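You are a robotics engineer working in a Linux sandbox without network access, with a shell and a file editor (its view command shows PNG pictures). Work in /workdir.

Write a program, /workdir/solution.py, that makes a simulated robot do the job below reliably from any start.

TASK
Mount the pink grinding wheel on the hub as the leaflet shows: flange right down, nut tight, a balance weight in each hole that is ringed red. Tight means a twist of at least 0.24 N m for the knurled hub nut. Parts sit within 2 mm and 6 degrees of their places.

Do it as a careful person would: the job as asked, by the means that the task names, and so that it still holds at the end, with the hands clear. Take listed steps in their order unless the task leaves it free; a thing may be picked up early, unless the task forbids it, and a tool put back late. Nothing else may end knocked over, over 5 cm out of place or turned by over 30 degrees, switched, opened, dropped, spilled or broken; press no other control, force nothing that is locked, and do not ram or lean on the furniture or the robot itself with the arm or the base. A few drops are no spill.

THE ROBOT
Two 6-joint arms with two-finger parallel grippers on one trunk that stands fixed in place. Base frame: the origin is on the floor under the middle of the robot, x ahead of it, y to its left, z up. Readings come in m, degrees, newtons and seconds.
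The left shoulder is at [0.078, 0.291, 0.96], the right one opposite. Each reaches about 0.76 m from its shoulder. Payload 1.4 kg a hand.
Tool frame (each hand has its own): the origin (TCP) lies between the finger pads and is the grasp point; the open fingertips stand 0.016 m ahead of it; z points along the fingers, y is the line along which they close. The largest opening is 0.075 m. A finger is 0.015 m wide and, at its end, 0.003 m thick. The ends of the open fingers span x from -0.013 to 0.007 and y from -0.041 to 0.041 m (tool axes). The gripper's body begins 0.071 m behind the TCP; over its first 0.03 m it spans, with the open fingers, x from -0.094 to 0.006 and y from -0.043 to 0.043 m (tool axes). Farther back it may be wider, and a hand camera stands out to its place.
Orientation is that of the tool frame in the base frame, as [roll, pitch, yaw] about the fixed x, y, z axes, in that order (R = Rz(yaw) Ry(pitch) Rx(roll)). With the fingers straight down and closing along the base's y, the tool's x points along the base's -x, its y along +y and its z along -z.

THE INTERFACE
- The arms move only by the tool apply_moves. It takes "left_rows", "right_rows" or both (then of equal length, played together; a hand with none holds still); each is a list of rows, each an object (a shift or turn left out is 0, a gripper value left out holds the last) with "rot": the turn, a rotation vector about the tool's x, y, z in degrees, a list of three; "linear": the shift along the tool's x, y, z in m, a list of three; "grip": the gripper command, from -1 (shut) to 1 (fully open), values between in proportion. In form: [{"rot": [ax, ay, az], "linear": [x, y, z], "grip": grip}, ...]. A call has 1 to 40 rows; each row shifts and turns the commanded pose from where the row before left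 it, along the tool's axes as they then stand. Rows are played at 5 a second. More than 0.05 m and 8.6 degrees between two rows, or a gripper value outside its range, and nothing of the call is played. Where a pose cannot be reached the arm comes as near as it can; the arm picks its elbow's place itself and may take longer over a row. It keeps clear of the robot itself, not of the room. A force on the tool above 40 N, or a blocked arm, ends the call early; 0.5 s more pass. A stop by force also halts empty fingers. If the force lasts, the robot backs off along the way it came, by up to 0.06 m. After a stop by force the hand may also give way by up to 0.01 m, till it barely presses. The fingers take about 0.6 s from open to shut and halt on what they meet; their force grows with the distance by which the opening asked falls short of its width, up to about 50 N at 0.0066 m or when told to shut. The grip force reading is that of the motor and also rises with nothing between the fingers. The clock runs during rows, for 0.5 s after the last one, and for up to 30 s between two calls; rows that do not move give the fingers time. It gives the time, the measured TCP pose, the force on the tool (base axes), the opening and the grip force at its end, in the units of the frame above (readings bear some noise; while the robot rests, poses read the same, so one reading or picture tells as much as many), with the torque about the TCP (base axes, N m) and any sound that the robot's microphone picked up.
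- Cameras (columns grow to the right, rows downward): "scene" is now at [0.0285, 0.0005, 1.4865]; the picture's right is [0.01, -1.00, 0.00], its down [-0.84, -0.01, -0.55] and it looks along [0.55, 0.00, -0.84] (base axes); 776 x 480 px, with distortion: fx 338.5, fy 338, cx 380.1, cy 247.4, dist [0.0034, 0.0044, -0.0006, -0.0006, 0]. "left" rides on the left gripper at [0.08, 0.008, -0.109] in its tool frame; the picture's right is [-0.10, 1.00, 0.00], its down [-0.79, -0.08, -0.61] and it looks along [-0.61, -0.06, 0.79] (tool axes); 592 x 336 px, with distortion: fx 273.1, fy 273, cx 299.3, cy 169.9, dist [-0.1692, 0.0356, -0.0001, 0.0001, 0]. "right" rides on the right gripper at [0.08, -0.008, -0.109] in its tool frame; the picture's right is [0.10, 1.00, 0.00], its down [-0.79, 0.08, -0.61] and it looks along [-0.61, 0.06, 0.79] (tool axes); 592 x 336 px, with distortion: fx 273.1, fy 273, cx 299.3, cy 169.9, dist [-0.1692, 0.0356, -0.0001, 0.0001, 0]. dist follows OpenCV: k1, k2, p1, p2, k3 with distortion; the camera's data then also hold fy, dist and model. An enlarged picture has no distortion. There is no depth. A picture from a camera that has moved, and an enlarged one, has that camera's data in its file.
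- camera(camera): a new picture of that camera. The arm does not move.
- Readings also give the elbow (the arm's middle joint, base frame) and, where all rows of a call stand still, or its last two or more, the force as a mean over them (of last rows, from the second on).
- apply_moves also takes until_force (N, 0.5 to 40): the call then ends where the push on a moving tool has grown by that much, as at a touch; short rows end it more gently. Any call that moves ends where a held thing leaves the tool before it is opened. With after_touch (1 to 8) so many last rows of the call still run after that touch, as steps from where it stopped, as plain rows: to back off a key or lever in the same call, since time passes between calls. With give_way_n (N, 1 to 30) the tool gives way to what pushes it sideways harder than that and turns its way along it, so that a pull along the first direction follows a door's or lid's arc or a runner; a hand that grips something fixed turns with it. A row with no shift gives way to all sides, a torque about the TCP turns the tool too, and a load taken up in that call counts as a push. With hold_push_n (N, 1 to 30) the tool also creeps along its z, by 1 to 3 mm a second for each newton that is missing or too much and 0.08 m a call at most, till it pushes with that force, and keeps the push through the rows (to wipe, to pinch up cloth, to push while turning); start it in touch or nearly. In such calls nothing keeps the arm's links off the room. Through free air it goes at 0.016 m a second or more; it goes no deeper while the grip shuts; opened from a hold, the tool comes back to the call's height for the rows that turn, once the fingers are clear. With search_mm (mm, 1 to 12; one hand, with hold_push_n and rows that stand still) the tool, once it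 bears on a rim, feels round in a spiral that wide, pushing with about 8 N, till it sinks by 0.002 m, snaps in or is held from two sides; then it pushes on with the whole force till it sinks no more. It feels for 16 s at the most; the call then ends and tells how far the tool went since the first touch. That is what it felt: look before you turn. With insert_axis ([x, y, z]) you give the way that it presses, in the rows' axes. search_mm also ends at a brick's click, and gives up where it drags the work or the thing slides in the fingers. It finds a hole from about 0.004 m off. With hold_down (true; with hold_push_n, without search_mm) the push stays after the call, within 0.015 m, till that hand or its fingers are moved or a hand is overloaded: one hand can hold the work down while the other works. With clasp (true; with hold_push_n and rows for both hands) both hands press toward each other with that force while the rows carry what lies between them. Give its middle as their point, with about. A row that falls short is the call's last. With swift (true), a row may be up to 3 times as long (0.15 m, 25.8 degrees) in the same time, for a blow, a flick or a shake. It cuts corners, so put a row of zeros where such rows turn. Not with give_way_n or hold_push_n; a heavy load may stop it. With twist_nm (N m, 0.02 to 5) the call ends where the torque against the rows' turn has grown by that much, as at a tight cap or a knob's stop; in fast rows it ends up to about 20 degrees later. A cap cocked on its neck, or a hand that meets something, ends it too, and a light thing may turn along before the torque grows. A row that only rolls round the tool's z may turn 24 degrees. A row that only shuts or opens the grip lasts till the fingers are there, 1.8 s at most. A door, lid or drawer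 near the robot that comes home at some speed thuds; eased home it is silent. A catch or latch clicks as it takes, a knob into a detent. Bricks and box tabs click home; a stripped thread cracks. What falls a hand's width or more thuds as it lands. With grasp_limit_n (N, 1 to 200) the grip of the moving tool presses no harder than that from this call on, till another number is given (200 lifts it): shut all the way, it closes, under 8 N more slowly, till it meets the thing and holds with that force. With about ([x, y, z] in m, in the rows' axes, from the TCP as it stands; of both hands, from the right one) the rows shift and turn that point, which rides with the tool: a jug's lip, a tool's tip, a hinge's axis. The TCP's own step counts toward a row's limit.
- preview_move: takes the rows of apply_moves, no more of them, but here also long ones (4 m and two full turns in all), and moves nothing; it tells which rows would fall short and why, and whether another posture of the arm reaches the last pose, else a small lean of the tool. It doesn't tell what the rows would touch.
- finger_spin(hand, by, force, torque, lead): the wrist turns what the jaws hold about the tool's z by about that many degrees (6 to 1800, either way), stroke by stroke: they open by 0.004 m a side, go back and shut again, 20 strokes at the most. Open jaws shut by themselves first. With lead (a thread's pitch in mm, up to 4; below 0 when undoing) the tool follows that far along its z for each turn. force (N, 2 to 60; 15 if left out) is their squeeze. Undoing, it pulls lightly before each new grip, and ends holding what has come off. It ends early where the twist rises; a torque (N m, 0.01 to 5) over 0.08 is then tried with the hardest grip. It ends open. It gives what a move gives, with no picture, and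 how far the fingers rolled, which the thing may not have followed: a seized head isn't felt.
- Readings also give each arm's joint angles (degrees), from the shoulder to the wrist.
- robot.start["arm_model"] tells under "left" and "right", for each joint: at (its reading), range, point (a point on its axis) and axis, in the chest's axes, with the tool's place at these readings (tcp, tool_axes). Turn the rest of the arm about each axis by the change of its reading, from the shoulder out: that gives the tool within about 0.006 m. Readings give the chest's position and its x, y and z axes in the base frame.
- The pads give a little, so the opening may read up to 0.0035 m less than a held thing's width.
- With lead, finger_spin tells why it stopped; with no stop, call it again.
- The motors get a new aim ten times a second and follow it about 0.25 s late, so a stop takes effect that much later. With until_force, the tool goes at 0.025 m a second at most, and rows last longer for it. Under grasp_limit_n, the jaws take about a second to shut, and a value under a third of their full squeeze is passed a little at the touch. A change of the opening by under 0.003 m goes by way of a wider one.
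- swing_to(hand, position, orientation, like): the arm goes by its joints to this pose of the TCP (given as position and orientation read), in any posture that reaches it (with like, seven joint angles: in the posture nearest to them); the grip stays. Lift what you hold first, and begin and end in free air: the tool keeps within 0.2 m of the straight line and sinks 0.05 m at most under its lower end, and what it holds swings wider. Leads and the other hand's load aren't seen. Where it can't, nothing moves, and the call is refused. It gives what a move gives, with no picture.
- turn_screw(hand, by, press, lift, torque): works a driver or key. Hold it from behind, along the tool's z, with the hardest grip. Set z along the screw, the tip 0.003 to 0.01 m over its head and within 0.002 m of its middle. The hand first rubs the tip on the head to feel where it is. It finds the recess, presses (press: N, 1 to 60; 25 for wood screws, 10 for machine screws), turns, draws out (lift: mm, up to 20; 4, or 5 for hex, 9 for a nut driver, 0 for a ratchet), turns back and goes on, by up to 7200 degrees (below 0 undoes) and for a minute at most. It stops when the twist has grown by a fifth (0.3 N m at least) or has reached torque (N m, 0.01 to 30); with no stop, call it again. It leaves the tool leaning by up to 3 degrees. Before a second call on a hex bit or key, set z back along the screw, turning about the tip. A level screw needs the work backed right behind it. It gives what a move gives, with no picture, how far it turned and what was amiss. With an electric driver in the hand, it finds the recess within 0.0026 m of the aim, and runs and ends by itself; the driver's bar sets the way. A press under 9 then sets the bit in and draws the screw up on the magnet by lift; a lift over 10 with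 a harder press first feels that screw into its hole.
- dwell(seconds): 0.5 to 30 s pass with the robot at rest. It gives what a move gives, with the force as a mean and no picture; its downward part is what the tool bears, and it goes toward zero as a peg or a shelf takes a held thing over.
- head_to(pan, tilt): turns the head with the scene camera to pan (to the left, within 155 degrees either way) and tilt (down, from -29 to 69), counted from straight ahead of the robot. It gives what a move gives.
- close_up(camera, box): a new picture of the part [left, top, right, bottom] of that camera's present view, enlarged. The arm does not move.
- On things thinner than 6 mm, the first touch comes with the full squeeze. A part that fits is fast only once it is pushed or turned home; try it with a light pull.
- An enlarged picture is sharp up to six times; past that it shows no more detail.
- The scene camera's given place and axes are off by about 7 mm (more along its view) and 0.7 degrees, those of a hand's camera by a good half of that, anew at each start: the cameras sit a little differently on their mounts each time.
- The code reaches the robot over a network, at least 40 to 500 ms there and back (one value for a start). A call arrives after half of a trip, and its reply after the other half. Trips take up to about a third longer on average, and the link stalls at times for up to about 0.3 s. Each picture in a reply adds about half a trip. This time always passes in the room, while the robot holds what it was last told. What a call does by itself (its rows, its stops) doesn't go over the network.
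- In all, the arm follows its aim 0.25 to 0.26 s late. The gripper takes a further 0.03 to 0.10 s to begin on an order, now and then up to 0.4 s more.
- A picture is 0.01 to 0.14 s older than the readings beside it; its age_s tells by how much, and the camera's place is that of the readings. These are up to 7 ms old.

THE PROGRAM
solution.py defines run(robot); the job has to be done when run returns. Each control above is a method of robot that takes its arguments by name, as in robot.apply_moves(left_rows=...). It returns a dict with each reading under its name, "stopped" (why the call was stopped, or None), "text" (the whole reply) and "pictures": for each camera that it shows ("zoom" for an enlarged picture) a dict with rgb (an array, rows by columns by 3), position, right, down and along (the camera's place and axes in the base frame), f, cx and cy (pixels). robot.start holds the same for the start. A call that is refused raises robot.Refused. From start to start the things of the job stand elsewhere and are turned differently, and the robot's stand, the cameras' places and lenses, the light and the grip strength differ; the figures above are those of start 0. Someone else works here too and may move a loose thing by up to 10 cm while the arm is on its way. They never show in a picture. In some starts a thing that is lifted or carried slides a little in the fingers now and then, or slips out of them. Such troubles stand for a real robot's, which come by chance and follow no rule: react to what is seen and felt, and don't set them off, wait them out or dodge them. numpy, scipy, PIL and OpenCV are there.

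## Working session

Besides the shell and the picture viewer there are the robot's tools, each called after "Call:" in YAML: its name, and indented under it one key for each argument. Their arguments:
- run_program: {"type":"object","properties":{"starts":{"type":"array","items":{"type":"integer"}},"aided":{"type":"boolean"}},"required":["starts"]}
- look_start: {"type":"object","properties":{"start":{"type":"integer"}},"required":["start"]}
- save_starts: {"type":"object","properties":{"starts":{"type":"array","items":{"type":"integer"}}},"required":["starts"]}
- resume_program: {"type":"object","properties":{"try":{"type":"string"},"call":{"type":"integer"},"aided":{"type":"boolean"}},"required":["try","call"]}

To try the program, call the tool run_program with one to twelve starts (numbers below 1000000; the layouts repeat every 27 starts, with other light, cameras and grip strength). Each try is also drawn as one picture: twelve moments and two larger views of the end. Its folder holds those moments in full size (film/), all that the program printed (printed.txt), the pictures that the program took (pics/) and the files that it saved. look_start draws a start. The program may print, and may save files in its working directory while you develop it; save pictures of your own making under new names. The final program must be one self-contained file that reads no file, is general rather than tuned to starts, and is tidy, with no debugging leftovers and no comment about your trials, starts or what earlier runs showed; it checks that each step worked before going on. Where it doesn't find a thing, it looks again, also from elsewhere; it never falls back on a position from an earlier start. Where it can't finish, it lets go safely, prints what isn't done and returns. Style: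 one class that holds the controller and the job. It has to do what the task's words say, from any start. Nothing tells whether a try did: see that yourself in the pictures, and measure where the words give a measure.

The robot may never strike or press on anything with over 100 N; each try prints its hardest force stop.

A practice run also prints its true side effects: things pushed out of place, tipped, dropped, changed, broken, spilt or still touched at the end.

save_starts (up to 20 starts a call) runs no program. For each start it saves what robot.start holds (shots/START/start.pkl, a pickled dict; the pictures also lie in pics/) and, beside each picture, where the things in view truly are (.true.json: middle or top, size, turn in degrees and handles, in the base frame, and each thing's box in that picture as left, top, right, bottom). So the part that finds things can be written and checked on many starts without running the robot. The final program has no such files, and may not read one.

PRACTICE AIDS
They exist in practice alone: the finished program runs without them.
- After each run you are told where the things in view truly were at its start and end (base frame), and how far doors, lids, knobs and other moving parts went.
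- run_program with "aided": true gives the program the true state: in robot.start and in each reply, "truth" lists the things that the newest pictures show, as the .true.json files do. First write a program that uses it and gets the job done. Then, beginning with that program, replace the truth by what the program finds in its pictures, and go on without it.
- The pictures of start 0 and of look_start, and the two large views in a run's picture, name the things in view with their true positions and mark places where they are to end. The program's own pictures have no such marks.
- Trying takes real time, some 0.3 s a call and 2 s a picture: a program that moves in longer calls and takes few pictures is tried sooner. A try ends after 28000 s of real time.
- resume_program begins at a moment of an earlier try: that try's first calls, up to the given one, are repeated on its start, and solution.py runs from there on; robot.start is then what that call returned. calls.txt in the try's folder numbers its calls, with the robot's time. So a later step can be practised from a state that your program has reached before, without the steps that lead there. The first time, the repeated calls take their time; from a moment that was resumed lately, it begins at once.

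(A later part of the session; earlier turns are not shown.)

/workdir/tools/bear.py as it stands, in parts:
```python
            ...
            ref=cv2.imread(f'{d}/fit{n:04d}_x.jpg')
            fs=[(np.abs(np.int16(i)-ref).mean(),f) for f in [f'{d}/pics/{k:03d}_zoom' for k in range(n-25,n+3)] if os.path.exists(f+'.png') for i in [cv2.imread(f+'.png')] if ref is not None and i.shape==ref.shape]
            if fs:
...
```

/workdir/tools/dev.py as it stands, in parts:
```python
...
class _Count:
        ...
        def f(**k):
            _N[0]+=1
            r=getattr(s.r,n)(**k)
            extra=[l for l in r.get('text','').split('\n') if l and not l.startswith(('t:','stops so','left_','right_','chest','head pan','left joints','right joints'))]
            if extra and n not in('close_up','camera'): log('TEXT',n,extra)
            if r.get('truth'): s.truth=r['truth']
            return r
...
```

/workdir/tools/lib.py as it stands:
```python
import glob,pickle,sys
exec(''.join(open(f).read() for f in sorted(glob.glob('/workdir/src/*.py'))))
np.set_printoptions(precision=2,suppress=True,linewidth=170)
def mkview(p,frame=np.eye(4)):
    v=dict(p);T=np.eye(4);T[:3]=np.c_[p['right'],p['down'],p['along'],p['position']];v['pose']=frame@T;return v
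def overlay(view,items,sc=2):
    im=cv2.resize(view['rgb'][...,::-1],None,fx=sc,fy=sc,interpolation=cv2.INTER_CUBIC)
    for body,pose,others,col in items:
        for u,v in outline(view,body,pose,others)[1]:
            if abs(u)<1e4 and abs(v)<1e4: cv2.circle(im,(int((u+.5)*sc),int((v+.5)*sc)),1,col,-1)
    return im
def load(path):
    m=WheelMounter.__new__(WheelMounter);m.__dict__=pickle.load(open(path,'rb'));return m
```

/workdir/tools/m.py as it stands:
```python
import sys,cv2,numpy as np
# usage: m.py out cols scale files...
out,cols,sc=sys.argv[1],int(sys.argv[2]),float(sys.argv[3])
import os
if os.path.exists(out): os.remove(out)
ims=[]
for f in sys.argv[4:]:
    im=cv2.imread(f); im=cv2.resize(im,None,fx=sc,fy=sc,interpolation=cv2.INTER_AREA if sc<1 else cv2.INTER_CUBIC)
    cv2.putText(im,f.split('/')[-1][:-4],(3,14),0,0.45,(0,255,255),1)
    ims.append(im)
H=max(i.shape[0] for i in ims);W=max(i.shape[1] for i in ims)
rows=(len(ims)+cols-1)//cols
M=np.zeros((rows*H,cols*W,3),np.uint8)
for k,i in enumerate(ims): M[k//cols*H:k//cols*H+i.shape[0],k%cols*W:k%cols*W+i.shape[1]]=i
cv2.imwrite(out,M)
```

View /tmp/a.png

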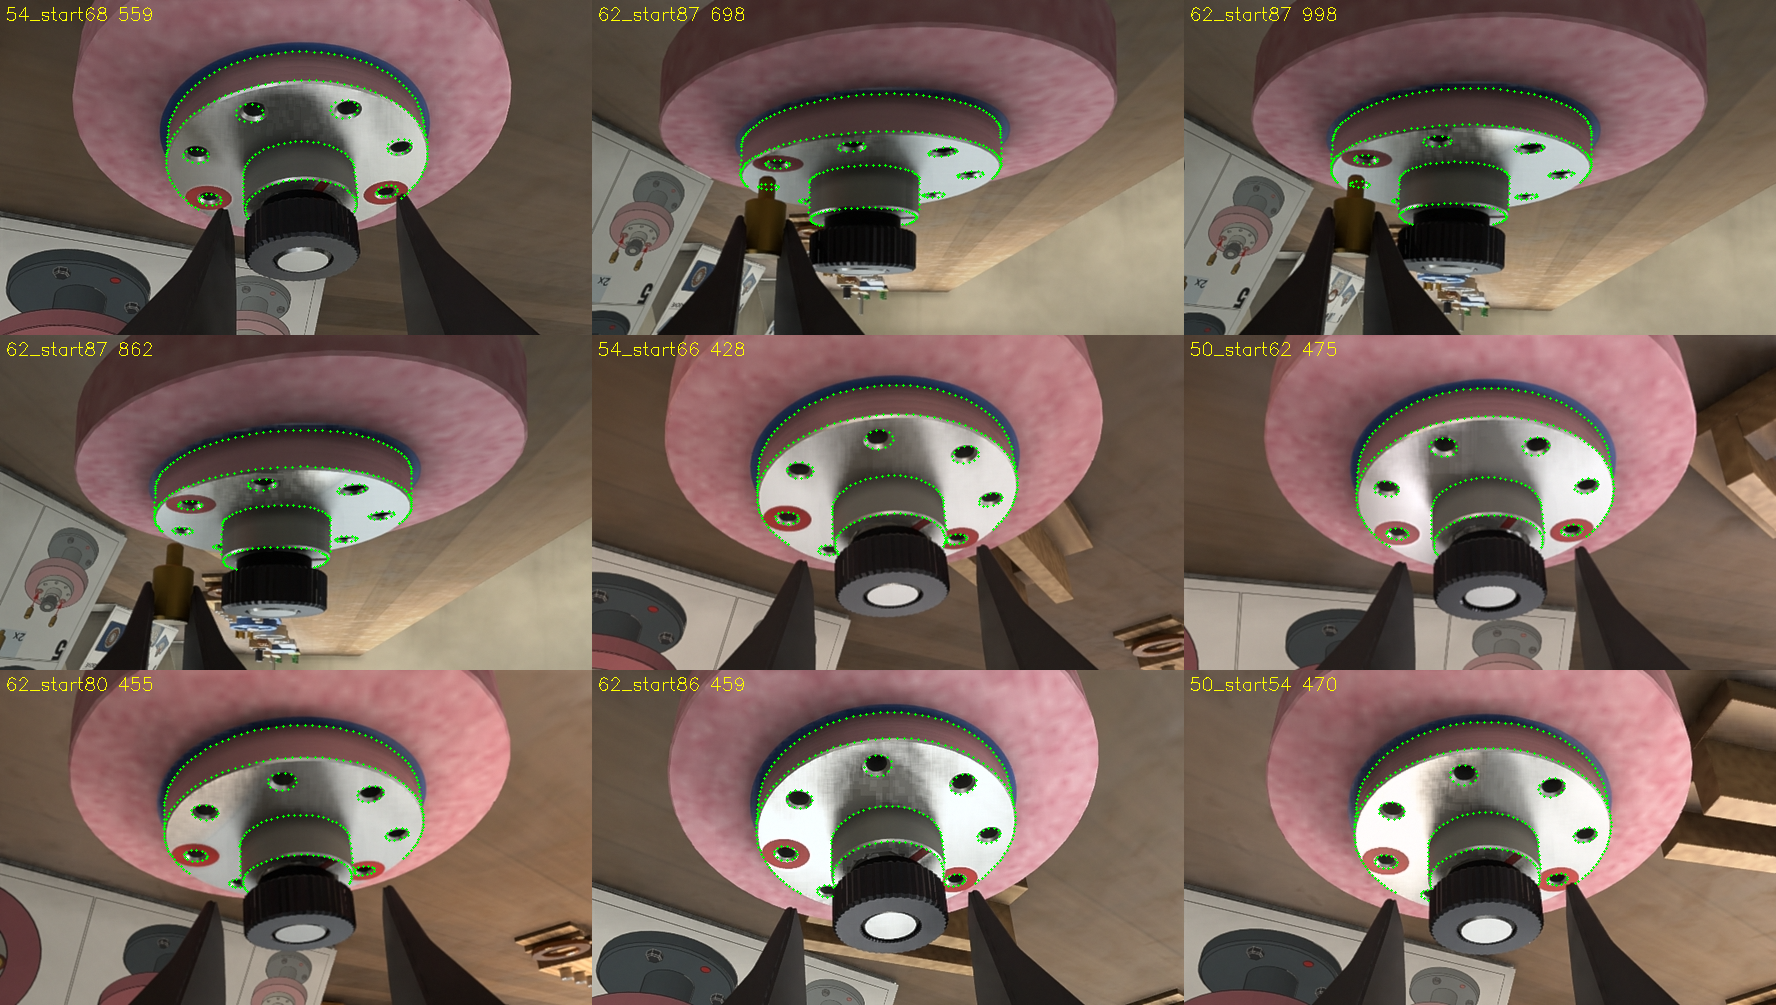

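```bash
cd /workdir && sed -i 's/range(n-25,n+3)/range(n-150,n+3)/' tools/bear.py && python3 tools/bear.py && python3 /tmp/b2.py > /tmp/o.txt; cut -c1-110 /tmp/o.txt | sed 's/weight//; s/second/2nd/' | awk '/lean [45]/ || /<<<</ || /camera/'
```

```text
70
50_start54 470 .7 left lean 25  yaw 3.4 | best +8 0.724 2nd 0.620 t 0.8 <<<<
50_start54 542 the right camera does not find the hub
50_start56 646 the left camera does not find the hub
50_start56 711 the right camera does not find the hub
50_start57 347 the left camera does not find the hub
50_start57 394 the left camera does not find the hub
50_start58 628 the right camera does not find the hub
50_start58 722 the left camera does not find the hub
50_start59 565 the right camera does not find the hub
50_start59 639 the left camera does not find the hub
50_start60 501 the left camera does not find the hub
50_start60 557 the right camera does not find the hub
50_start61 601 the right camera does not find the hub
50_start61 648 the left camera does not find the hub
50_start62 475 .1 left lean 25  yaw -2.2 | best +18 0.712 2nd 0.638 t 0.8 <<<<
50_start62 518 the right camera does not find the hub
50_start63 533 the left camera does not find the hub
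50_start63 580 the right camera does not find the hub
50_start64 634 the left camera does not find the hub
50_start64 690 the right camera does not find the hub
50_start65 456 the left camera does not find the hub
50_start65 503 the left camera does not find the hub
54_start66 428 .9 left lean 25  yaw 1.7 | best +10 0.712 2nd 0.627 t 0.3 <<<<
54_start66 475 the right camera does not find the hub
54_start67 384 the left camera does not find the hub
54_start67 443 the left camera does not find the hub
54_start68 559 the left camera does not find the hub
54_start68 637 the right camera does not find the hub
54_start70 402 the left camera does not find the hub
54_start70 473 the right camera does not find the hub
54_start71 573 the left camera does not find the hub
54_start71 615 the left camera does not find the hub
54_start72 507 the left camera does not find the hub
54_start72 589 the right camera does not find the hub
54_start73 448 the left camera does not find the hub
54_start73 500 the left camera does not find the hub
54_start74 483 the right camera does not find the hub
54_start74 537 the left camera does not find the hub
54_start75 439 the right camera does not find the hub
54_start75 488 the left camera does not find the hub
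54_start76 404 .1 left lean 25  yaw -0.4 | best +6 0.687 2nd 0.618 t 0.6 <<<<
54_start76 457 the left camera does not find the hub
54_start82 515 .8 left lean 35  yaw -2.5 | best +4 0.690 2nd 0.607 t 0.3 <<<<
54_start82 635 the right camera does not find the hub
62_start77 434 the left camera does not find the hub
62_start77 480 the left camera does not find the hub
62_start78 567 the left camera does not find the hub
62_start78 653 the right camera does not find the hub
62_start79 399 the left camera does not find the hub
62_start79 449 the right camera does not find the hub
62_start80 455 the left camera does not find the hub
62_start80 496 the right camera does not find the hub
62_start81 558 the left camera does not find the hub
62_start81 617 the right camera does not find the hub
62_start83 637 the left camera does not find the hub
62_start83 689 the right camera does not find the hub
62_start84 464 the left camera does not find the hub
62_start84 554 the left camera does not find the hub
62_start85 469 the left camera does not find the hub
62_start85 539 the right camera does not find the hub
62_start86 459 .1 left lean 25  yaw 2.0 | best -12 0.678 2nd 0.600 t 1.0 <<<<
62_start86 505 the right camera does not find the hub
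62_start87 449 .2 left lean 25  yaw 1.1 | best +16 0.708 2nd 0.609 t 0.9 <<<<
62_start87 508 the right camera does not find the hub
62_start87 698 9.1 right lean 45  yaw 1.1 | best -8 0.608 2nd 0.556 t 0.4 <<<<
62_start87 862 9.0 right lean 45  yaw 0.9 | best -6 0.587 2nd 0.566 t 0.4 <<<<
62_start87 998 9.0 right lean 45  yaw 1.1 | best -8 0.622 2nd 0.563 t 0.4 <<<<
62_start87 1148 the right camera does not find the hub
62_start88 743 the left camera does not find the hub
62_start88 799 the right camera does not find the hub
```

```bash
cd /workdir && ls runs/062_start79/pics/*.png | wc -l; ls runs/062_start79/pics/*.png | tail -2; grep -c close_up runs/062_start79/calls.txt; tail -1 runs/062_start79/calls.txt; python3 - <<'EOF'
import cv2,numpy as np,glob
d='/workdir/runs/062_start79'
for n in (399,449):
    ref=cv2.imread(f'{d}/fit{n:04d}_x.jpg')
    print(sorted((round(np.abs(np.int16(i)-ref).mean(),1),f[-12:]) for f in glob.glob(d+'/pics/*.png') for i in [cv2.imread(f)] if i.shape==ref.shape)[:3])
EOF
grep -A8 'PLACE' runs/062_start79/log.txt | tail -9 | cut -c1-130; python3 - <<'EOF'
import pickle
for c in pickle.load(open('/workdir/data/bear.pkl','rb')):
    if 'start79' in c['tag']: print(c['tag'],c['joints'],{k:v for k,v in c['pic'].items() if k!='rgb'})
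EOF
```

```text
241
runs/062_start79/pics/537_zoom.png
runs/062_start79/pics/538_zoom.png
231
489 944.1 s close_up
[(np.float64(2.6), '446_zoom.png'), (np.float64(26.7), '455_zoom.png'), (np.float64(26.8), '461_zoom.png')]
[(np.float64(2.7), '497_zoom.png'), (np.float64(32.8), '518_zoom.png'), (np.float64(33.0), '505_zoom.png')]
[446 t878.9] PLACE ['right']
[447 t883.4]     follow r 2 [ 29.  42.  72.  28. -24. -23.] err [ 0.14  0.06  0.36  0.27  0.47 -0.14] bias [-0.  -0.2 -0.2 -0.2 -0
[448 t885.9]     follow r 1 [ 29.  44.  75.  22. -25. -22.] err [ 0.06  0.13 -0.58  0.18 -0.44  0.19] bias [-0.  -0.3 -0.  -0.3 -0
[449 t885.9]   fit x q 0.72 d [-1.   1.8  1.1 -0.2  0.2  0.5] at [517.   38.3 746. ] tilt 0.7
[450 t885.9]   fit weight q 0.81 d [-0.6 -0.7 -1.1 -1.3  0.6 -0. ] at [538.9  15.3 858.1] tilt 0.9
[451 t885.9]   fit x q 0.70 d [-0.2  0.  -0.2 -0.2  0.1  0.7] at [517.8  36.6 744.7] tilt 0.7
[452 t885.9]   fit weight q 0.83 d [ 0.2  0.5 -0.1  0.   0.1 -0. ] at [539.   15.8 857.9] tilt 0.8
[452 t885.9]   SIGHT from seat [ 0.7  0.8 31.7] axis [0.6 0.8] yaw -157.1
[453 t891.6]     follow r 1 [ 29.  46.  75.  20. -24. -23.] err [ 0.06 -0.13 -0.06 -0.35  0.29 -0.05] bias [-0.  -0.2 -0.  -0.2 -0
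62_start79 399 [-24.082, 44.583, 64.406, 55.695, 19.844, 58.2] {'position': [0.4006, 0.0974, 0.9538], 'right': [0.4944, 0.8664, 0.0693], 'down': [0.4469, -0.3218, 0.8347], 'along': [0.7455, -0.3817, -0.5463], 'f': 547.5, 'cx': 284.7, 'cy': 294.3, 'age_s': 0.095}
62_start79 449 [29.051, 43.802, 75.358, 21.89, -24.657, -22.496] {'position': [0.4035, -0.0338, 0.9279], 'right': [-0.6147, 0.7881, 0.0327], 'down': [0.3516, 0.2367, 0.9057], 'along': [0.706, 0.5683, -0.4226], 'f': 499.2, 'cx': 282.0, 'cy': 276.0, 'age_s': 0.089}
```

```bash
cd /workdir && sed -i 's/range(n-150,n+3)/range(n-30,n+130)/' tools/bear.py && python3 tools/bear.py && python3 /tmp/b2.py > /tmp/o.txt; grep -c camera /tmp/o.txt; cut -c1-110 /tmp/o.txt | sed 's/weight//; s/second/2nd/' | awk '/lean [45]/ || /<<<</' | head -45
```

```text
70
0
50_start54 542 8.3 right lean 45  yaw 0.7 | best +0 0.623 2nd 0.548 t 0.4 
50_start56 711 10.4 right lean 50  yaw 0.1 | best +0 0.546 2nd 0.521 t 0.4 
50_start58 628 .4 right lean 45  yaw 0.2 | best +2 0.614 2nd 0.593 t 0.4 
50_start59 565 .2 right lean 45  yaw 0.1 | best +0 0.630 2nd 0.567 t 0.4 
50_start60 557 8.9 right lean 45  yaw 0.3 | best +0 0.640 2nd 0.569 t 0.3 
50_start62 518 9.1 right lean 40  yaw 0.1 | best +0 0.666 2nd 0.593 t 0.4 
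50_start63 580 9.1 right lean 45  yaw 0.5 | best +0 0.633 2nd 0.561 t 0.4 
50_start64 690 9.1 right lean 45  yaw 0.8 | best +0 0.612 2nd 0.538 t 0.3 
50_start65 503 3.2 left lean 5  yaw 0.0 | best +0 0.687 2nd 0.588 t 0.3 
54_start66 475 9.2 right lean 45  yaw 0.1 | best +0 0.652 2nd 0.589 t 0.4 
54_start67 384 .8 left lean 5  yaw 0.1 | best +0 0.710 2nd 0.613 t 0.3 
54_start68 637 9.1 right lean 45  yaw 0.3 | best +0 0.626 2nd 0.583 t 0.4 
54_start70 473 9.3 right lean 45  yaw 0.1 | best +0 0.637 2nd 0.586 t 0.4 
54_start72 589 8.6 right lean 40  yaw -0.4 | best +0 0.641 2nd 0.562 t 0.4 
54_start73 500 3.0 left lean 5  yaw -0.0 | best +0 0.727 2nd 0.613 t 0.3 
54_start74 483 .6 right lean 45  yaw -0.3 | best +0 0.659 2nd 0.594 t 0.4 
54_start75 439 .0 right lean 45  yaw -0.1 | best +0 0.634 2nd 0.571 t 0.4 
54_start82 635 15.6 right lean 50  yaw -0.2 | best +0 0.582 2nd 0.536 t 0.4 
62_start78 653 10.2 right lean 50  yaw -0.3 | best -2 0.576 2nd 0.555 t 0.4 
62_start79 449 9.1 right lean 45  yaw 0.3 | best +0 0.621 2nd 0.549 t 0.4 
62_start80 496 10.4 right lean 50  yaw -0.3 | best +0 0.567 2nd 0.533 t 0.4 
62_start81 617 8.1 right lean 45  yaw -0.0 | best +0 0.631 2nd 0.569 t 0.3 
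62_start83 689 9.7 right lean 50  yaw 0.6 | best +0 0.552 2nd 0.522 t 0.4 
62_start85 539 13.5 right lean 40  yaw 0.1 | best +0 0.757 2nd 0.604 t 0.3 
62_start86 505 8.8 right lean 45  yaw 0.3 | best +0 0.614 2nd 0.557 t 0.3 
62_start87 508 9.1 right lean 45  yaw -0.3 | best -10 0.610 2nd 0.555 t 0.3 <<<<
62_start87 698 9.1 right lean 45  yaw 1.7 | best -6 0.591 2nd 0.557 t 0.4 <<<<
62_start87 862 9.0 right lean 45  yaw 1.0 | best -8 0.627 2nd 0.564 t 0.4 <<<<
62_start87 998 9.0 right lean 45  yaw 1.4 | best -6 0.589 2nd 0.563 t 0.4 <<<<
62_start87 1148 20.0 right lean 50  yaw 0.4 | best -6 0.747 2nd 0.624 t 0.3 <<<<
62_start88 799 10.3 right lean 45  yaw 0.0 | best +0 0.614 2nd 0.559 t 0.3 
```

```bash
cd /workdir && for d in runs/062_start87 runs/062_start79; do awk -F'[][ ]' '$2<=36' $d/log.txt | grep -E 'reconcile|fit hub|fit x' | sed 's/  */ /g; s/\[ /[/g; s/ \]/]/g; s/array//g' | cut -c1-200; done; for d in runs/0{50,54,62}_start*; do grep reconcile $d/log.txt | sed -n '2p;4p' | sed 's/  */ /g; s/\[ /[/g; s/ \]/]/g; s/array//g; s/.*reconcile//; s/res.*//' | tr '\n' ' '; echo $(basename $d); done | head -40
```

```text
[8 t10.7] fit hub q 0.18 d [-15.4 -36.2 -17.6 -0.4 1.6 -3.8] at [555.5 246.2 732.4] tilt 1.6
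[9 t10.7] fit hub q 0.74 d [19.9 4.8 -9.7 -0.4 -0.1 -0.1] at [501.8 47.7 740.3] tilt 0.4
[18 t20.8] fit x q 0.78 d [-2.3 4.4 0.9 -0. -0. 0.] at [410.4 55.2 950.4] tilt 160.3
[19 t20.8] fit hub q 0.82 d [-78.7 -56.8 -47.5 -6.7 15.8 -4.9] at [503.7 65. 731.7] tilt 4.1
[20 t20.8] fit hub q 0.78 d [-0.2 0.3 1.6 -0. -0.6 -0.3] at [503.5 65.3 733.3] tilt 3.8
[20 t20.8] reconcile [-0.01 -0.12 -0.06 -2.64 0.85 -3.34] [-14.47 2.13 2.14] res [([-0.4, 0.1, 0.1, -0.2, -0.3, 0.1])]
[22 t25.0] fit hub q 0.85 d [-1.7 -3.5 -2.6 -0.2 1.1 0.5] at [499.9 44.2 738.] tilt 1.1
[23 t25.0] fit hub q 0.81 d [0.1 0.1 0.1 -0. -0. 0.] at [500.1 44.3 738.1] tilt 1.1
[23 t25.0] reconcile [0.11 -0.06 -0.08 -3.23 0.93 -2.79] [-17.91 4.91 1.94] res [([-1.1, -0.8, -0.6, 0. , 0.1, 0.5]), ([0.6, 0.9, 0.7, 0.2, -0.3, -0.2])]
[28 t37.3] fit x q 0.80 d [-5.7 -9.2 3.6 0. 0.1 -0.] at [454.8 -36.5 950.6] tilt 160.2
[29 t37.3] fit hub q 0.66 d [36.5 -100.9 -43.1 -15.4 -3. 4.1] at [495.6 47.5 733.8] tilt 3.5
[30 t37.3] fit hub q 0.69 d [-0.3 0.3 -0.2 -0.2 0. -0.5] at [495.3 47.8 733.6] tilt 3.5
[30 t37.3] reconcile [0.03 -0.15 -0.08 -3.15 3.31 4.87] [-24.68 2.58 1.16] res [([-0.7, 0.1, 0. , 0. , -0.6, -0.4])]
[32 t41.6] fit hub q 0.80 d [2.3 7.6 14.5 6.3 -1.7 2.1] at [503.9 55.3 755.1] tilt 6.2
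[33 t41.6] fit hub q 0.73 d [0.1 0.1 0.2 0. -0.4 0.2] at [504.1 55.3 755.3] tilt 6.4
[33 t41.6] reconcile [-1. -0.18 0.27 -0.78 3.69 3.29] [-19.12 22.19 2.17] res [([3.1, 2.9, 6. , 2.1, -2.2, -0.7]), ([-3.6, -2.2, -5.9, -3.1, 0.7, -2.3])]
[8 t12.6] fit hub q 0.23 d [-9.9 12.2 -31.1 -0. 2. 5.1] at [568. 210. 718.9] tilt 2.0
[9 t12.6] fit hub q 0.81 d [15.5 -0.3 -5.1 0. -0.8 -0.6] at [517.9 36.6 744.9] tilt 0.8
[18 t27.8] fit x q 0.79 d [-4.9 5.7 4. 0. -0. 0.] at [398.9 48.7 941.4] tilt 150.3
[19 t27.8] fit hub q 0.78 d [-77.2 -67.6 -46.3 -8.8 11.7 -6.1] at [514.6 43.5 747.4] tilt 2.4
[20 t27.8] fit hub q 0.79 d [-0.3 0.3 1.4 0. -0.6 0.2] at [514.3 43.8 748.7] tilt 3.0
[20 t27.8] reconcile [0.07 0.07 0. 1.02 1.23 -1.58] [13.86 -4.87 1.26] res [([0.4, -0.1, 0. , 0.1, 0.3, 0.1])]
[22 t33.8] fit hub q 0.85 d [-1.3 -1.7 -3.3 -0.1 -0.4 -0.2] at [516.7 34.9 741.6] tilt 1.3
[23 t33.8] fit hub q 0.86 d [-0.1 0.2 0.3 -0.1 -0. -0.1] at [516.6 35.1 741.9] tilt 1.3
[23 t33.8] reconcile [0.08 0.08 -0.01 1.17 1.32 -1.75] [15.82 -4.19 3.13] res [([-0.4, -1. , -1.3, 0.1, 0.2, -0.]), ([0.8, 0.9, 1.4, 0.2, 0.2, 0.1])]
[28 t47.9] fit x q 0.72 d [2.2 10.4 -9.2 -0. 0.1 -0.] at [453.8 -67.7 907.4] tilt 140.0
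[29 t47.9] fit hub q 0.83 d [16.4 -74.9 -65.7 -14.8 1.2 -5.4] at [493.2 52. 735.2] tilt 3.2
[30 t47.9] fit hub q 0.70 d [-0.2 0.8 0.4 0.7 -0.2 0.6] at [493. 52.8 735.5] tilt 3.3
[30 t47.9] reconcile [-0.07 -0.1 -0.06 -2.44 3.05 -0.54] [-3.66 -6.17 5.18] res [([-0.1, -0.2, 0.1, 0. , -0.2, -0.1])]
[32 t53.8] fit hub q 0.80 d [-0. 0.6 0.7 0.2 1. -0.4] at [517.9 37.2 745.5] tilt 0.3
[33 t53.8] fit hub q 0.75 d [-0.3 0.1 1.1 0.2 -0.7 0.3] at [517.6 37.3 746.6] tilt 0.7
[33 t53.8] reconcile [-0.08 -0.07 -0.05 -2.44 3.08 -0.69] [-3.65 -6.06 4.64] res [([-0.3, 0.2, 1.1, 0.1, -0.1, -0.2]), ([0.2, -0.4, -0.9, -0.2, -0.3, 0.])]
 [1.5 0.37 0.68 1.26 2.28 0.22] [12.95 13.11 -2.1]   [-0.63 1.41 -0.31 0.55 -0.67 0.12] [10.3 8.44 -2.52]  050_start54
 [-0.67 0.33 -0.18 -2.42 -1.47 3.34] [-10.52 -3.55 -6.52]   [-0.47 1.88 -0.65 0.04 1.52 1.69] [-7.25 -2.41 1.35]  050_start55
 [0.17 0.96 0.15 0.07 -1.81 0.9] [3.5 -3.15 -1.66]   [-0.41 0.99 -0.74 -1.27 -1.27 0.05] [-2.16 -4.74 -4.01]  050_start56
 [0.84 0.4 0.75 1.96 0.49 0.25] [1.65 8.29 12.48]   [0.39 0.59 -0.53 -0.3 -0.7 -1.44] [-6.27 0.86 8.44]  050_start57
 [-0.48 1.29 0.24 0.1 -0.52 2.62] [6.79 5.66 -3.99]   [-0.63 3.32 2.93 4.24 -2. -2.35] [26.86 -11.49 14.45]  050_start58
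 [-1.3 -0.08 0.67 0.58 -2.25 2.47] [-12.5 5.6 3.11]   [0.59 -0.21 -0.52 -0.53 -0.28 -0.38] [-21.24 -5.22 -3.13]  050_start59
 [0.46 0.46 -1.34 -2.21 1.28 -1.79] [-22. 0.1 -0.03]   [0.84 0.05 -0.46 -0.41 1.7 -3.45] [-4.91 -5.21 0.74]  050_start60
 [-1.02 1.44 1.03 1.9 -2.26 1.9] [-3.71 -3.42 5.28]   [0.44 0.32 0.11 -1.07 1.54 -0.34] [-20.78 -5.75 -0.66]  050_start61
 [0.33 0.51 0.45 0.35 0.55 3.6] [17.51 -5.01 0.13]   [0.11 0.24 -0.94 -2.24 0.07 -3.89] [-1.15 -12.3 -3.32]  050_start62
 [-0.91 0.47 -0.34 0.02 1.3 0.77] [-5.71 -2.14 0.95]   [-0.52 0.41 -0.45 -3.77 0.24 0.03] [-29.6 -13.26 4.5]  050_start63
 [0.83 0.82 -0.08 0.82 1.13 2.29] [12.04 13.3 5.18]   [-1.11 0.34 -0.59 -0.52 -2.06 2.92] [2.67 5.81 0.33]  050_start64
 [0.12 0.62 -0.11 -0.23 -0.45 0.8] [-3.94 3.68 -11.66]   [-0.57 0.84 -1.06 -1.74 0.36 -0.46] [-15.72 -0.35 -14.19]  050_start65
 [-0.08 -0.06 -0.04 -1.29 -0.47 -1.28] [-14.99 1.71 2.67]   [0.1 -0.03 0.02 -0.07 1.36 -2.96] [-11.81 2.86 0.12]  054_start66
 [-0.07 -0.13 -0.11 -2.85 -2.38 0.12] [-22.45 -3.11 14.16]   [-0.18 -0.04 -0.05 -0.26 -1.34 3.49] [-7.53 -9.56 9.26]  054_start67
 [0.07 0.12 0.01 0.47 -2.28 -2.45] [3.29 3.09 -9.25]   [-0.01 0.13 0.09 1.63 1.92 -1.48] [9.08 6.19 -9.24]  054_start68
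 [0.17 0.02 -0.02 1.74 -0.3 -1.39] [0.37 8.79 9.97]   [0.14 0.12 -0.02 0.95 1.87 -2.77] [-4.13 7.38 5.86]  054_start69
 [-0.02 -0.12 -0.04 -1.92 -1.36 -0.09] [-18.8 4.22 2.57]   [0.07 -0.06 0.02 -1.87 -0.08 -1.6] [-15.11 3.56 -0.08]  054_start70
 [-0.08 -0.04 -0.05 -0.7 -0.91 0.88] [-5.52 -8.66 6.67]   [-0.35 -0.06 -0.01 -0.3 1.18 -0.75] [-5.69 -8.87 4.73]  054_start71
 [-0.11 -0.02 0.06 0.83 -0.72 3.41] [8.61 -1.94 -6.1]   [-0.31 -0.1 0.03 -2.45 1.36 3.23] [-7.25 -3.17 -2.29]  054_start72
 [0.17 -0.02 -0.02 0.27 1.51 -3.69] [-15.8 9.93 4.46]   [0.09 0.06 0.04 2.04 1.3 -2.62] [-9.74 3.26 4.02]  054_start73
 [0.18 -0.05 -0.04 -1.86 1.46 2.29] [-6.43 14.75 -1.17]   [0.15 0.07 0. 0.32 3.06 -0.29] [-0.23 16.02 -3.95]  054_start74
 [0.13 0.25 0.05 2.92 0.5 -3.6] [2.44 -0.08 -5.59]   [-0.05 0.25 0.05 4. 0.35 0.18] [5.99 -5.34 -8.38]  054_start75
 [-0.17 0.07 -0.01 0.01 -2. 3.66] [-5.13 -10.51 1.66]   [-0.13 0.18 0.06 2.27 1.61 -0.44] [1.6 -4.28 -2.42]  054_start76
 [-0.09 -0.08 -0.06 -1.7 -1.74 3.77] [-19.5 5.41 6.89]   [0.32 0.08 -0.02 0.57 0.93 2.74] [-9.63 7.42 3.83]  054_start82
 [0.2 0.03 -0.03 0.15 -0.47 -2.33] [-3.5 13.74 3.62]   [0.04 0.13 0.04 2.87 1.39 -1.08] [9.02 12.14 -3.22]  062_start77
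 [0.05 -0.04 0.01 2.02 0.16 -0.91] [-4.2 2.45 8.39]   [-0.17 -0.09 -0.03 -0.42 -0.05 -1.14] [-12.22 -7.44 7.52]  062_start78
 [0.08 0.08 -0.01 1.17 1.32 -1.75] [15.82 -4.19 3.13]   [-0.08 -0.07 -0.05 -2.44 3.08 -0.69] [-3.65 -6.06 4.64]  062_start79
 [0.13 0.09 0. 0.51 -0.7 -0.77] [-5.75 9.08 0.03]   [0.03 0.04 -0.01 -1. -0.8 2.57] [-7.4 2.99 -3.44]  062_start80
 [0.15 0.14 0.06 1.93 2.29 -1.64] [13.96 8.6 -7.31]   [-0.13 0.09 0.07 1.54 -0.07 -0.5] [11.82 -3.95 -9.02]  062_start81
 [-0.16 0.04 -0.01 0.99 -0.96 1.35] [-4.28 -9.89 5.44]   [-0.23 -0.02 -0.04 -0.66 -0.65 0.74] [-11.74 -15. 6.61]  062_start83
 [0.16 0.12 0.08 2.68 0.18 -1.16] [4.47 4.53 -4.29]   [-0.05 0.04 0.02 -0.55 -1.05 -2.01] [-5.99 -5.29 -4.94]  062_start84
 [-0.04 0.07 0.04 1.68 -0.45 2.59] [8.21 -0.94 -2.63]   [-0.07 0.46 0.24 9.98 -1.26 -1.88] [35.46 -8.05 -12.44]  062_start85
 [-0.15 0.05 -0. 1.16 -1.79 4.22] [9.34 -10.35 0.16]   [-0.23 0.07 -0.01 -1.53 0.53 -0.06] [-2.71 -9.61 0.92]  062_start86
 [0.11 -0.06 -0.08 -3.23 0.93 -2.79] [-17.91 4.91 1.94]   [-1. -0.18 0.27 -0.78 3.69 3.29] [-19.12 22.19 2.17]  062_start87
 [-0.02 0.19 0.07 4.09 -2.46 2.04] [-0.15 -6.17 -1.69]   [0.17 0.02 -0. -1.08 0.65 -1.69] [-16.04 -0.76 0.77]  062_start88
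 [0.11 0.07 0.05 2.63 0.43 2.83] [-7.95 11.73 2.95]   [0.22 -0.06 -0.05 -1.97 -1.11 -3.69] [-22.54 4.12 4.48]  062_start89
```

```bash
cd /workdir && for d in runs/062_start85 runs/050_start58 runs/062_start87; do awk -F'[][ ]' '$2<=38 && $2>=24' $d/log.txt | grep -E 'reconcile|fit hub|fit x|follow|TEXT' | sed 's/  */ /g; s/\[ /[/g; s/ \]/]/g; s/array//g' | cut -c1-200; echo; done; ls runs/062_start85/fit00[23]*; python3 tools/m.py /tmp/a.png 3 1 runs/062_start87/fit00{28_x,30_hub,33_hub}.jpg $(ls runs/062_start85/fit00[23]*_x.jpg | tail -1) $(ls runs/062_start85/fit00[23]*hub.jpg | tail -3 | sed -n '1p;3p')
```

```text
[24 t32.7] follow l 1 [49. -5. 85. 80. -0. -1.] err [-0.62 0.15 0.1 0.05 -0.05 -0.59] bias [0.2 -0.2 -0.1 0.2 0.1 0.1] lag [0.3 1.6 1. 1.2 1.2 0.7]
[27 t40.0] follow r 1 [32. 46. 46. 69. -11. -32.] err [0.1 0.18 -1.17 -0.38 -0.39 -0.49] bias [-0.2 -0.2 0.3 0.1 0.1 -0.] lag [0.6 1.3 0.7 1.3 1. 1.1]
[28 t40.0] fit x q 0.75 d [-0.6 3.1 -2. 0.1 0.2 -0.1] at [474.9 -21.5 949.3] tilt 158.6
[29 t40.0] fit hub q 0.80 d [81.5 -55.4 -0.5 -11.3 -14.4 -7.8] at [545. 95.7 773.6] tilt 10.5
[30 t40.0] fit hub q 0.77 d [-0.7 -0.4 2.2 0.8 -0.4 1.] at [544.2 95.3 775.9] tilt 11.1
[30 t40.0] reconcile [-0.14 0.38 0.26 9.89 -0.83 -1.84] [30.72 -8.57 -12.87] res [([0.9, -0.2, -0.4, -0. , 0.9, 0.3])]
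[31 t44.5] follow r 1 [46. 39. 56. 58. 10. 31.] err [-0.01 -0.04 0.88 -0.24 -0.61 -0.3] bias [-0.2 -0.2 0.1 0.2 0.2 0.1] lag [0.6 1.3 0.5 1.3 1.2 1.2]
[32 t44.5] fit hub q 0.85 d [-3.7 -5.5 0. -0.4 -1.2 -0.6] at [504.5 43.7 737.1] tilt 1.7
[33 t44.5] fit hub q 0.83 d [-0.2 0.1 0.4 0. -0.1 -0.] at [504.3 43.8 737.5] tilt 1.8
[33 t44.5] reconcile [-0.07 0.46 0.24 9.98 -1.26 -1.88] [35.46 -8.05 -12.44] res [([-1.2, -3.1, -0.6, -0.3, 0.5, 0.2]), ([2.2, 2.9, 0.3, 0.2, 0.9, 0.4])]
[34 t50.9] follow r 1 [-51. -5. 84. 81. 0. -0.] err [-0.51 0.1 -0.62 0.52 0.37 -0.33] bias [-0.1 -0.2 0.3 0. 0.1 0.1] lag [0.5 1.3 0.6 1.1 1.2 1.1]
[37 t58.5] follow l 1 [-34. 13. 95. 66. 3. 25.] err [0.02 -0.16 -0.15 0.33 0.29 -0.16] bias [0.2 -0.1 -0.1 0.1 0.1 0.2] lag [0.3 1.6 1. 1.3 1.1 0.8]

[24 t36.3] follow r 1 [33. 45. 51. 66. -10. -31.] err [0.37 -0.61 0.67 -0.3 0.69 0.19] bias [-0.4 0.3 -0.3 0.2 0.2 -0.1] lag [0.6 1.5 1.4 0.9 1.2 1.2]
[25 t36.3] fit x q 0.78 d [-3. -6.5 2.8 -0. 0.2 -0.1] at [466.9 -34.1 941.3] tilt 160.2
[26 t36.3] fit hub q 0.78 d [75.4 -61.2 4.6 -11.7 -14.4 -6.9] at [540.3 91.1 768.7] tilt 10.1
[27 t36.3] fit hub q 0.73 d [-0.2 0.3 0.7 0.3 -0.2 0.3] at [540.1 91.4 769.3] tilt 10.4
[27 t36.3] reconcile [-0.47 3. 3.06 4.09 -1.74 -1.96] [24.55 -13.1 13.5] res [([0.4, -0.2, 0.2, -0. , 0.7, 0.4])]
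[28 t40.6] follow r 1 [46. 39. 59. 56. 12. 31.] err [-0.52 0.69 0.99 0.02 -0.34 -0.33] bias [-0.2 0. -0.6 0.2 0.3 0.1] lag [0.9 1.8 0.8 0.9 1.4 1.4]
[29 t40.6] fit hub q 0.81 d [-2. -1.6 2.4 0.3 -0.6 -0.5] at [505.9 48.5 729.6] tilt 0.7
[30 t40.6] fit hub q 0.80 d [-0.2 0. 0.3 -0. -0.1 -0.] at [505.7 48.5 729.9] tilt 0.8
[30 t40.6] reconcile [-0.63 3.32 2.93 4.24 -2. -2.35] [26.86 -11.49 14.45] res [([-0.6, -1.4, 1.3, -0.1, 0.3, 0.1]), ([1.1, 1.2, -1. , -0.1, 0.3, 0.2])]
[31 t47.1] follow r 1 [-50. -6. 85. 80. 0. -0.] err [-0.1 -0.75 -0.5 -0.25 0.11 -0.09] bias [-0.2 0.2 -0.5 0.3 0.3 0.1] lag [0.8 1.4 1.1 1.1 1.4 1.4]
[33 t55.3] follow r 1 [38. 34. 85. 38. -54. -71.] err [0.17 0.69 0.32 0.95 0.3 -0.39] bias [-0.2 -0. -0.6 -0.1 0.2 0.2] lag [0.7 1.1 0.9 1.6 1.6 1.1]
[36 t60.3] follow r 3 [36. 56. 54. 46. -55. -73.] err [-0.39 0.39 -1.05 0.62 -0.22 -0.5] bias [-0.1 -0.2 -0.1 -0.3 0.2 0.3] lag [0.5 0.9 0.4 1.2 1.5 0.9]

[24 t30.1] follow l 1 [50. -5. 85. 80. 0. 0.] err [0.25 -0.03 0.08 0.05 0.2 0.41] bias [0. -0.2 -0.1 -0. 0.2 0.] lag [0.2 1.3 1. 1.4 1.1 1.]
[27 t37.3] follow r 1 [33. 44. 51. 68. -11. -31.] err [0.49 -0.26 1.11 -0.44 -0.39 0.03] bias [-0.2 -0.1 -0.3 0.1 0.1 0.] lag [0.4 1.5 1.2 1.3 1.1 1.]
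[28 t37.3] fit x q 0.80 d [-5.7 -9.2 3.6 0. 0.1 -0.] at [454.8 -36.5 950.6] tilt 160.2
[29 t37.3] fit hub q 0.66 d [36.5 -100.9 -43.1 -15.4 -3. 4.1] at [495.6 47.5 733.8] tilt 3.5
[30 t37.3] fit hub q 0.69 d [-0.3 0.3 -0.2 -0.2 0. -0.5] at [495.3 47.8 733.6] tilt 3.5
[30 t37.3] reconcile [0.03 -0.15 -0.08 -3.15 3.31 4.87] [-24.68 2.58 1.16] res [([-0.7, 0.1, 0. , 0. , -0.6, -0.4])]
[31 t41.6] follow r 1 [49. 24. 97. 30. 21. 27.] err [-0.07 0.31 -0.03 0.11 -0.08 -0.22] bias [-0.2 -0.2 -0.3 0.1 0.1 0.1] lag [0.4 1.5 1.2 1.3 1.2 1.1]
[32 t41.6] fit hub q 0.80 d [2.3 7.6 14.5 6.3 -1.7 2.1] at [503.9 55.3 755.1] tilt 6.2
[33 t41.6] fit hub q 0.73 d [0.1 0.1 0.2 0. -0.4 0.2] at [504.1 55.3 755.3] tilt 6.4
[33 t41.6] reconcile [-1. -0.18 0.27 -0.78 3.69 3.29] [-19.12 22.19 2.17] res [([3.1, 2.9, 6. , 2.1, -2.2, -0.7]), ([-3.6, -2.2, -5.9, -3.1, 0.7, -2.3])]
[34 t47.6] follow r 1 [-50. -5. 84. 80. 0. -0.] err [-0.3 0.28 -0.66 0.28 0.01 -0.2] bias [-0.1 -0.3 -0.1 0. 0.1 0.1] lag [0.3 1.6 1.1 1.2 1.2 1.1]
[37 t54.1] follow l 1 [15. 26. 92. 65. 32. -86.] err [0.16 0.05 0.19 -0.21 0.35 0.17] bias [-0. -0.2 -0.2 0. 0.1 -0.] lag [0.3 1.3 1. 1.3 1. 1.1]

runs/062_start85/fit0020_hub.jpg
runs/062_start85/fit0022_hub.jpg
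runs/062_start85/fit0023_hub.jpg
runs/062_start85/fit0028_x.jpg
runs/062_start85/fit0029_hub.jpg
runs/062_start85/fit0030_hub.jpg
runs/062_start85/fit0032_hub.jpg
runs/062_start85/fit0033_hub.jpg
runs/062_start85/fit0038_wheel.jpg
```

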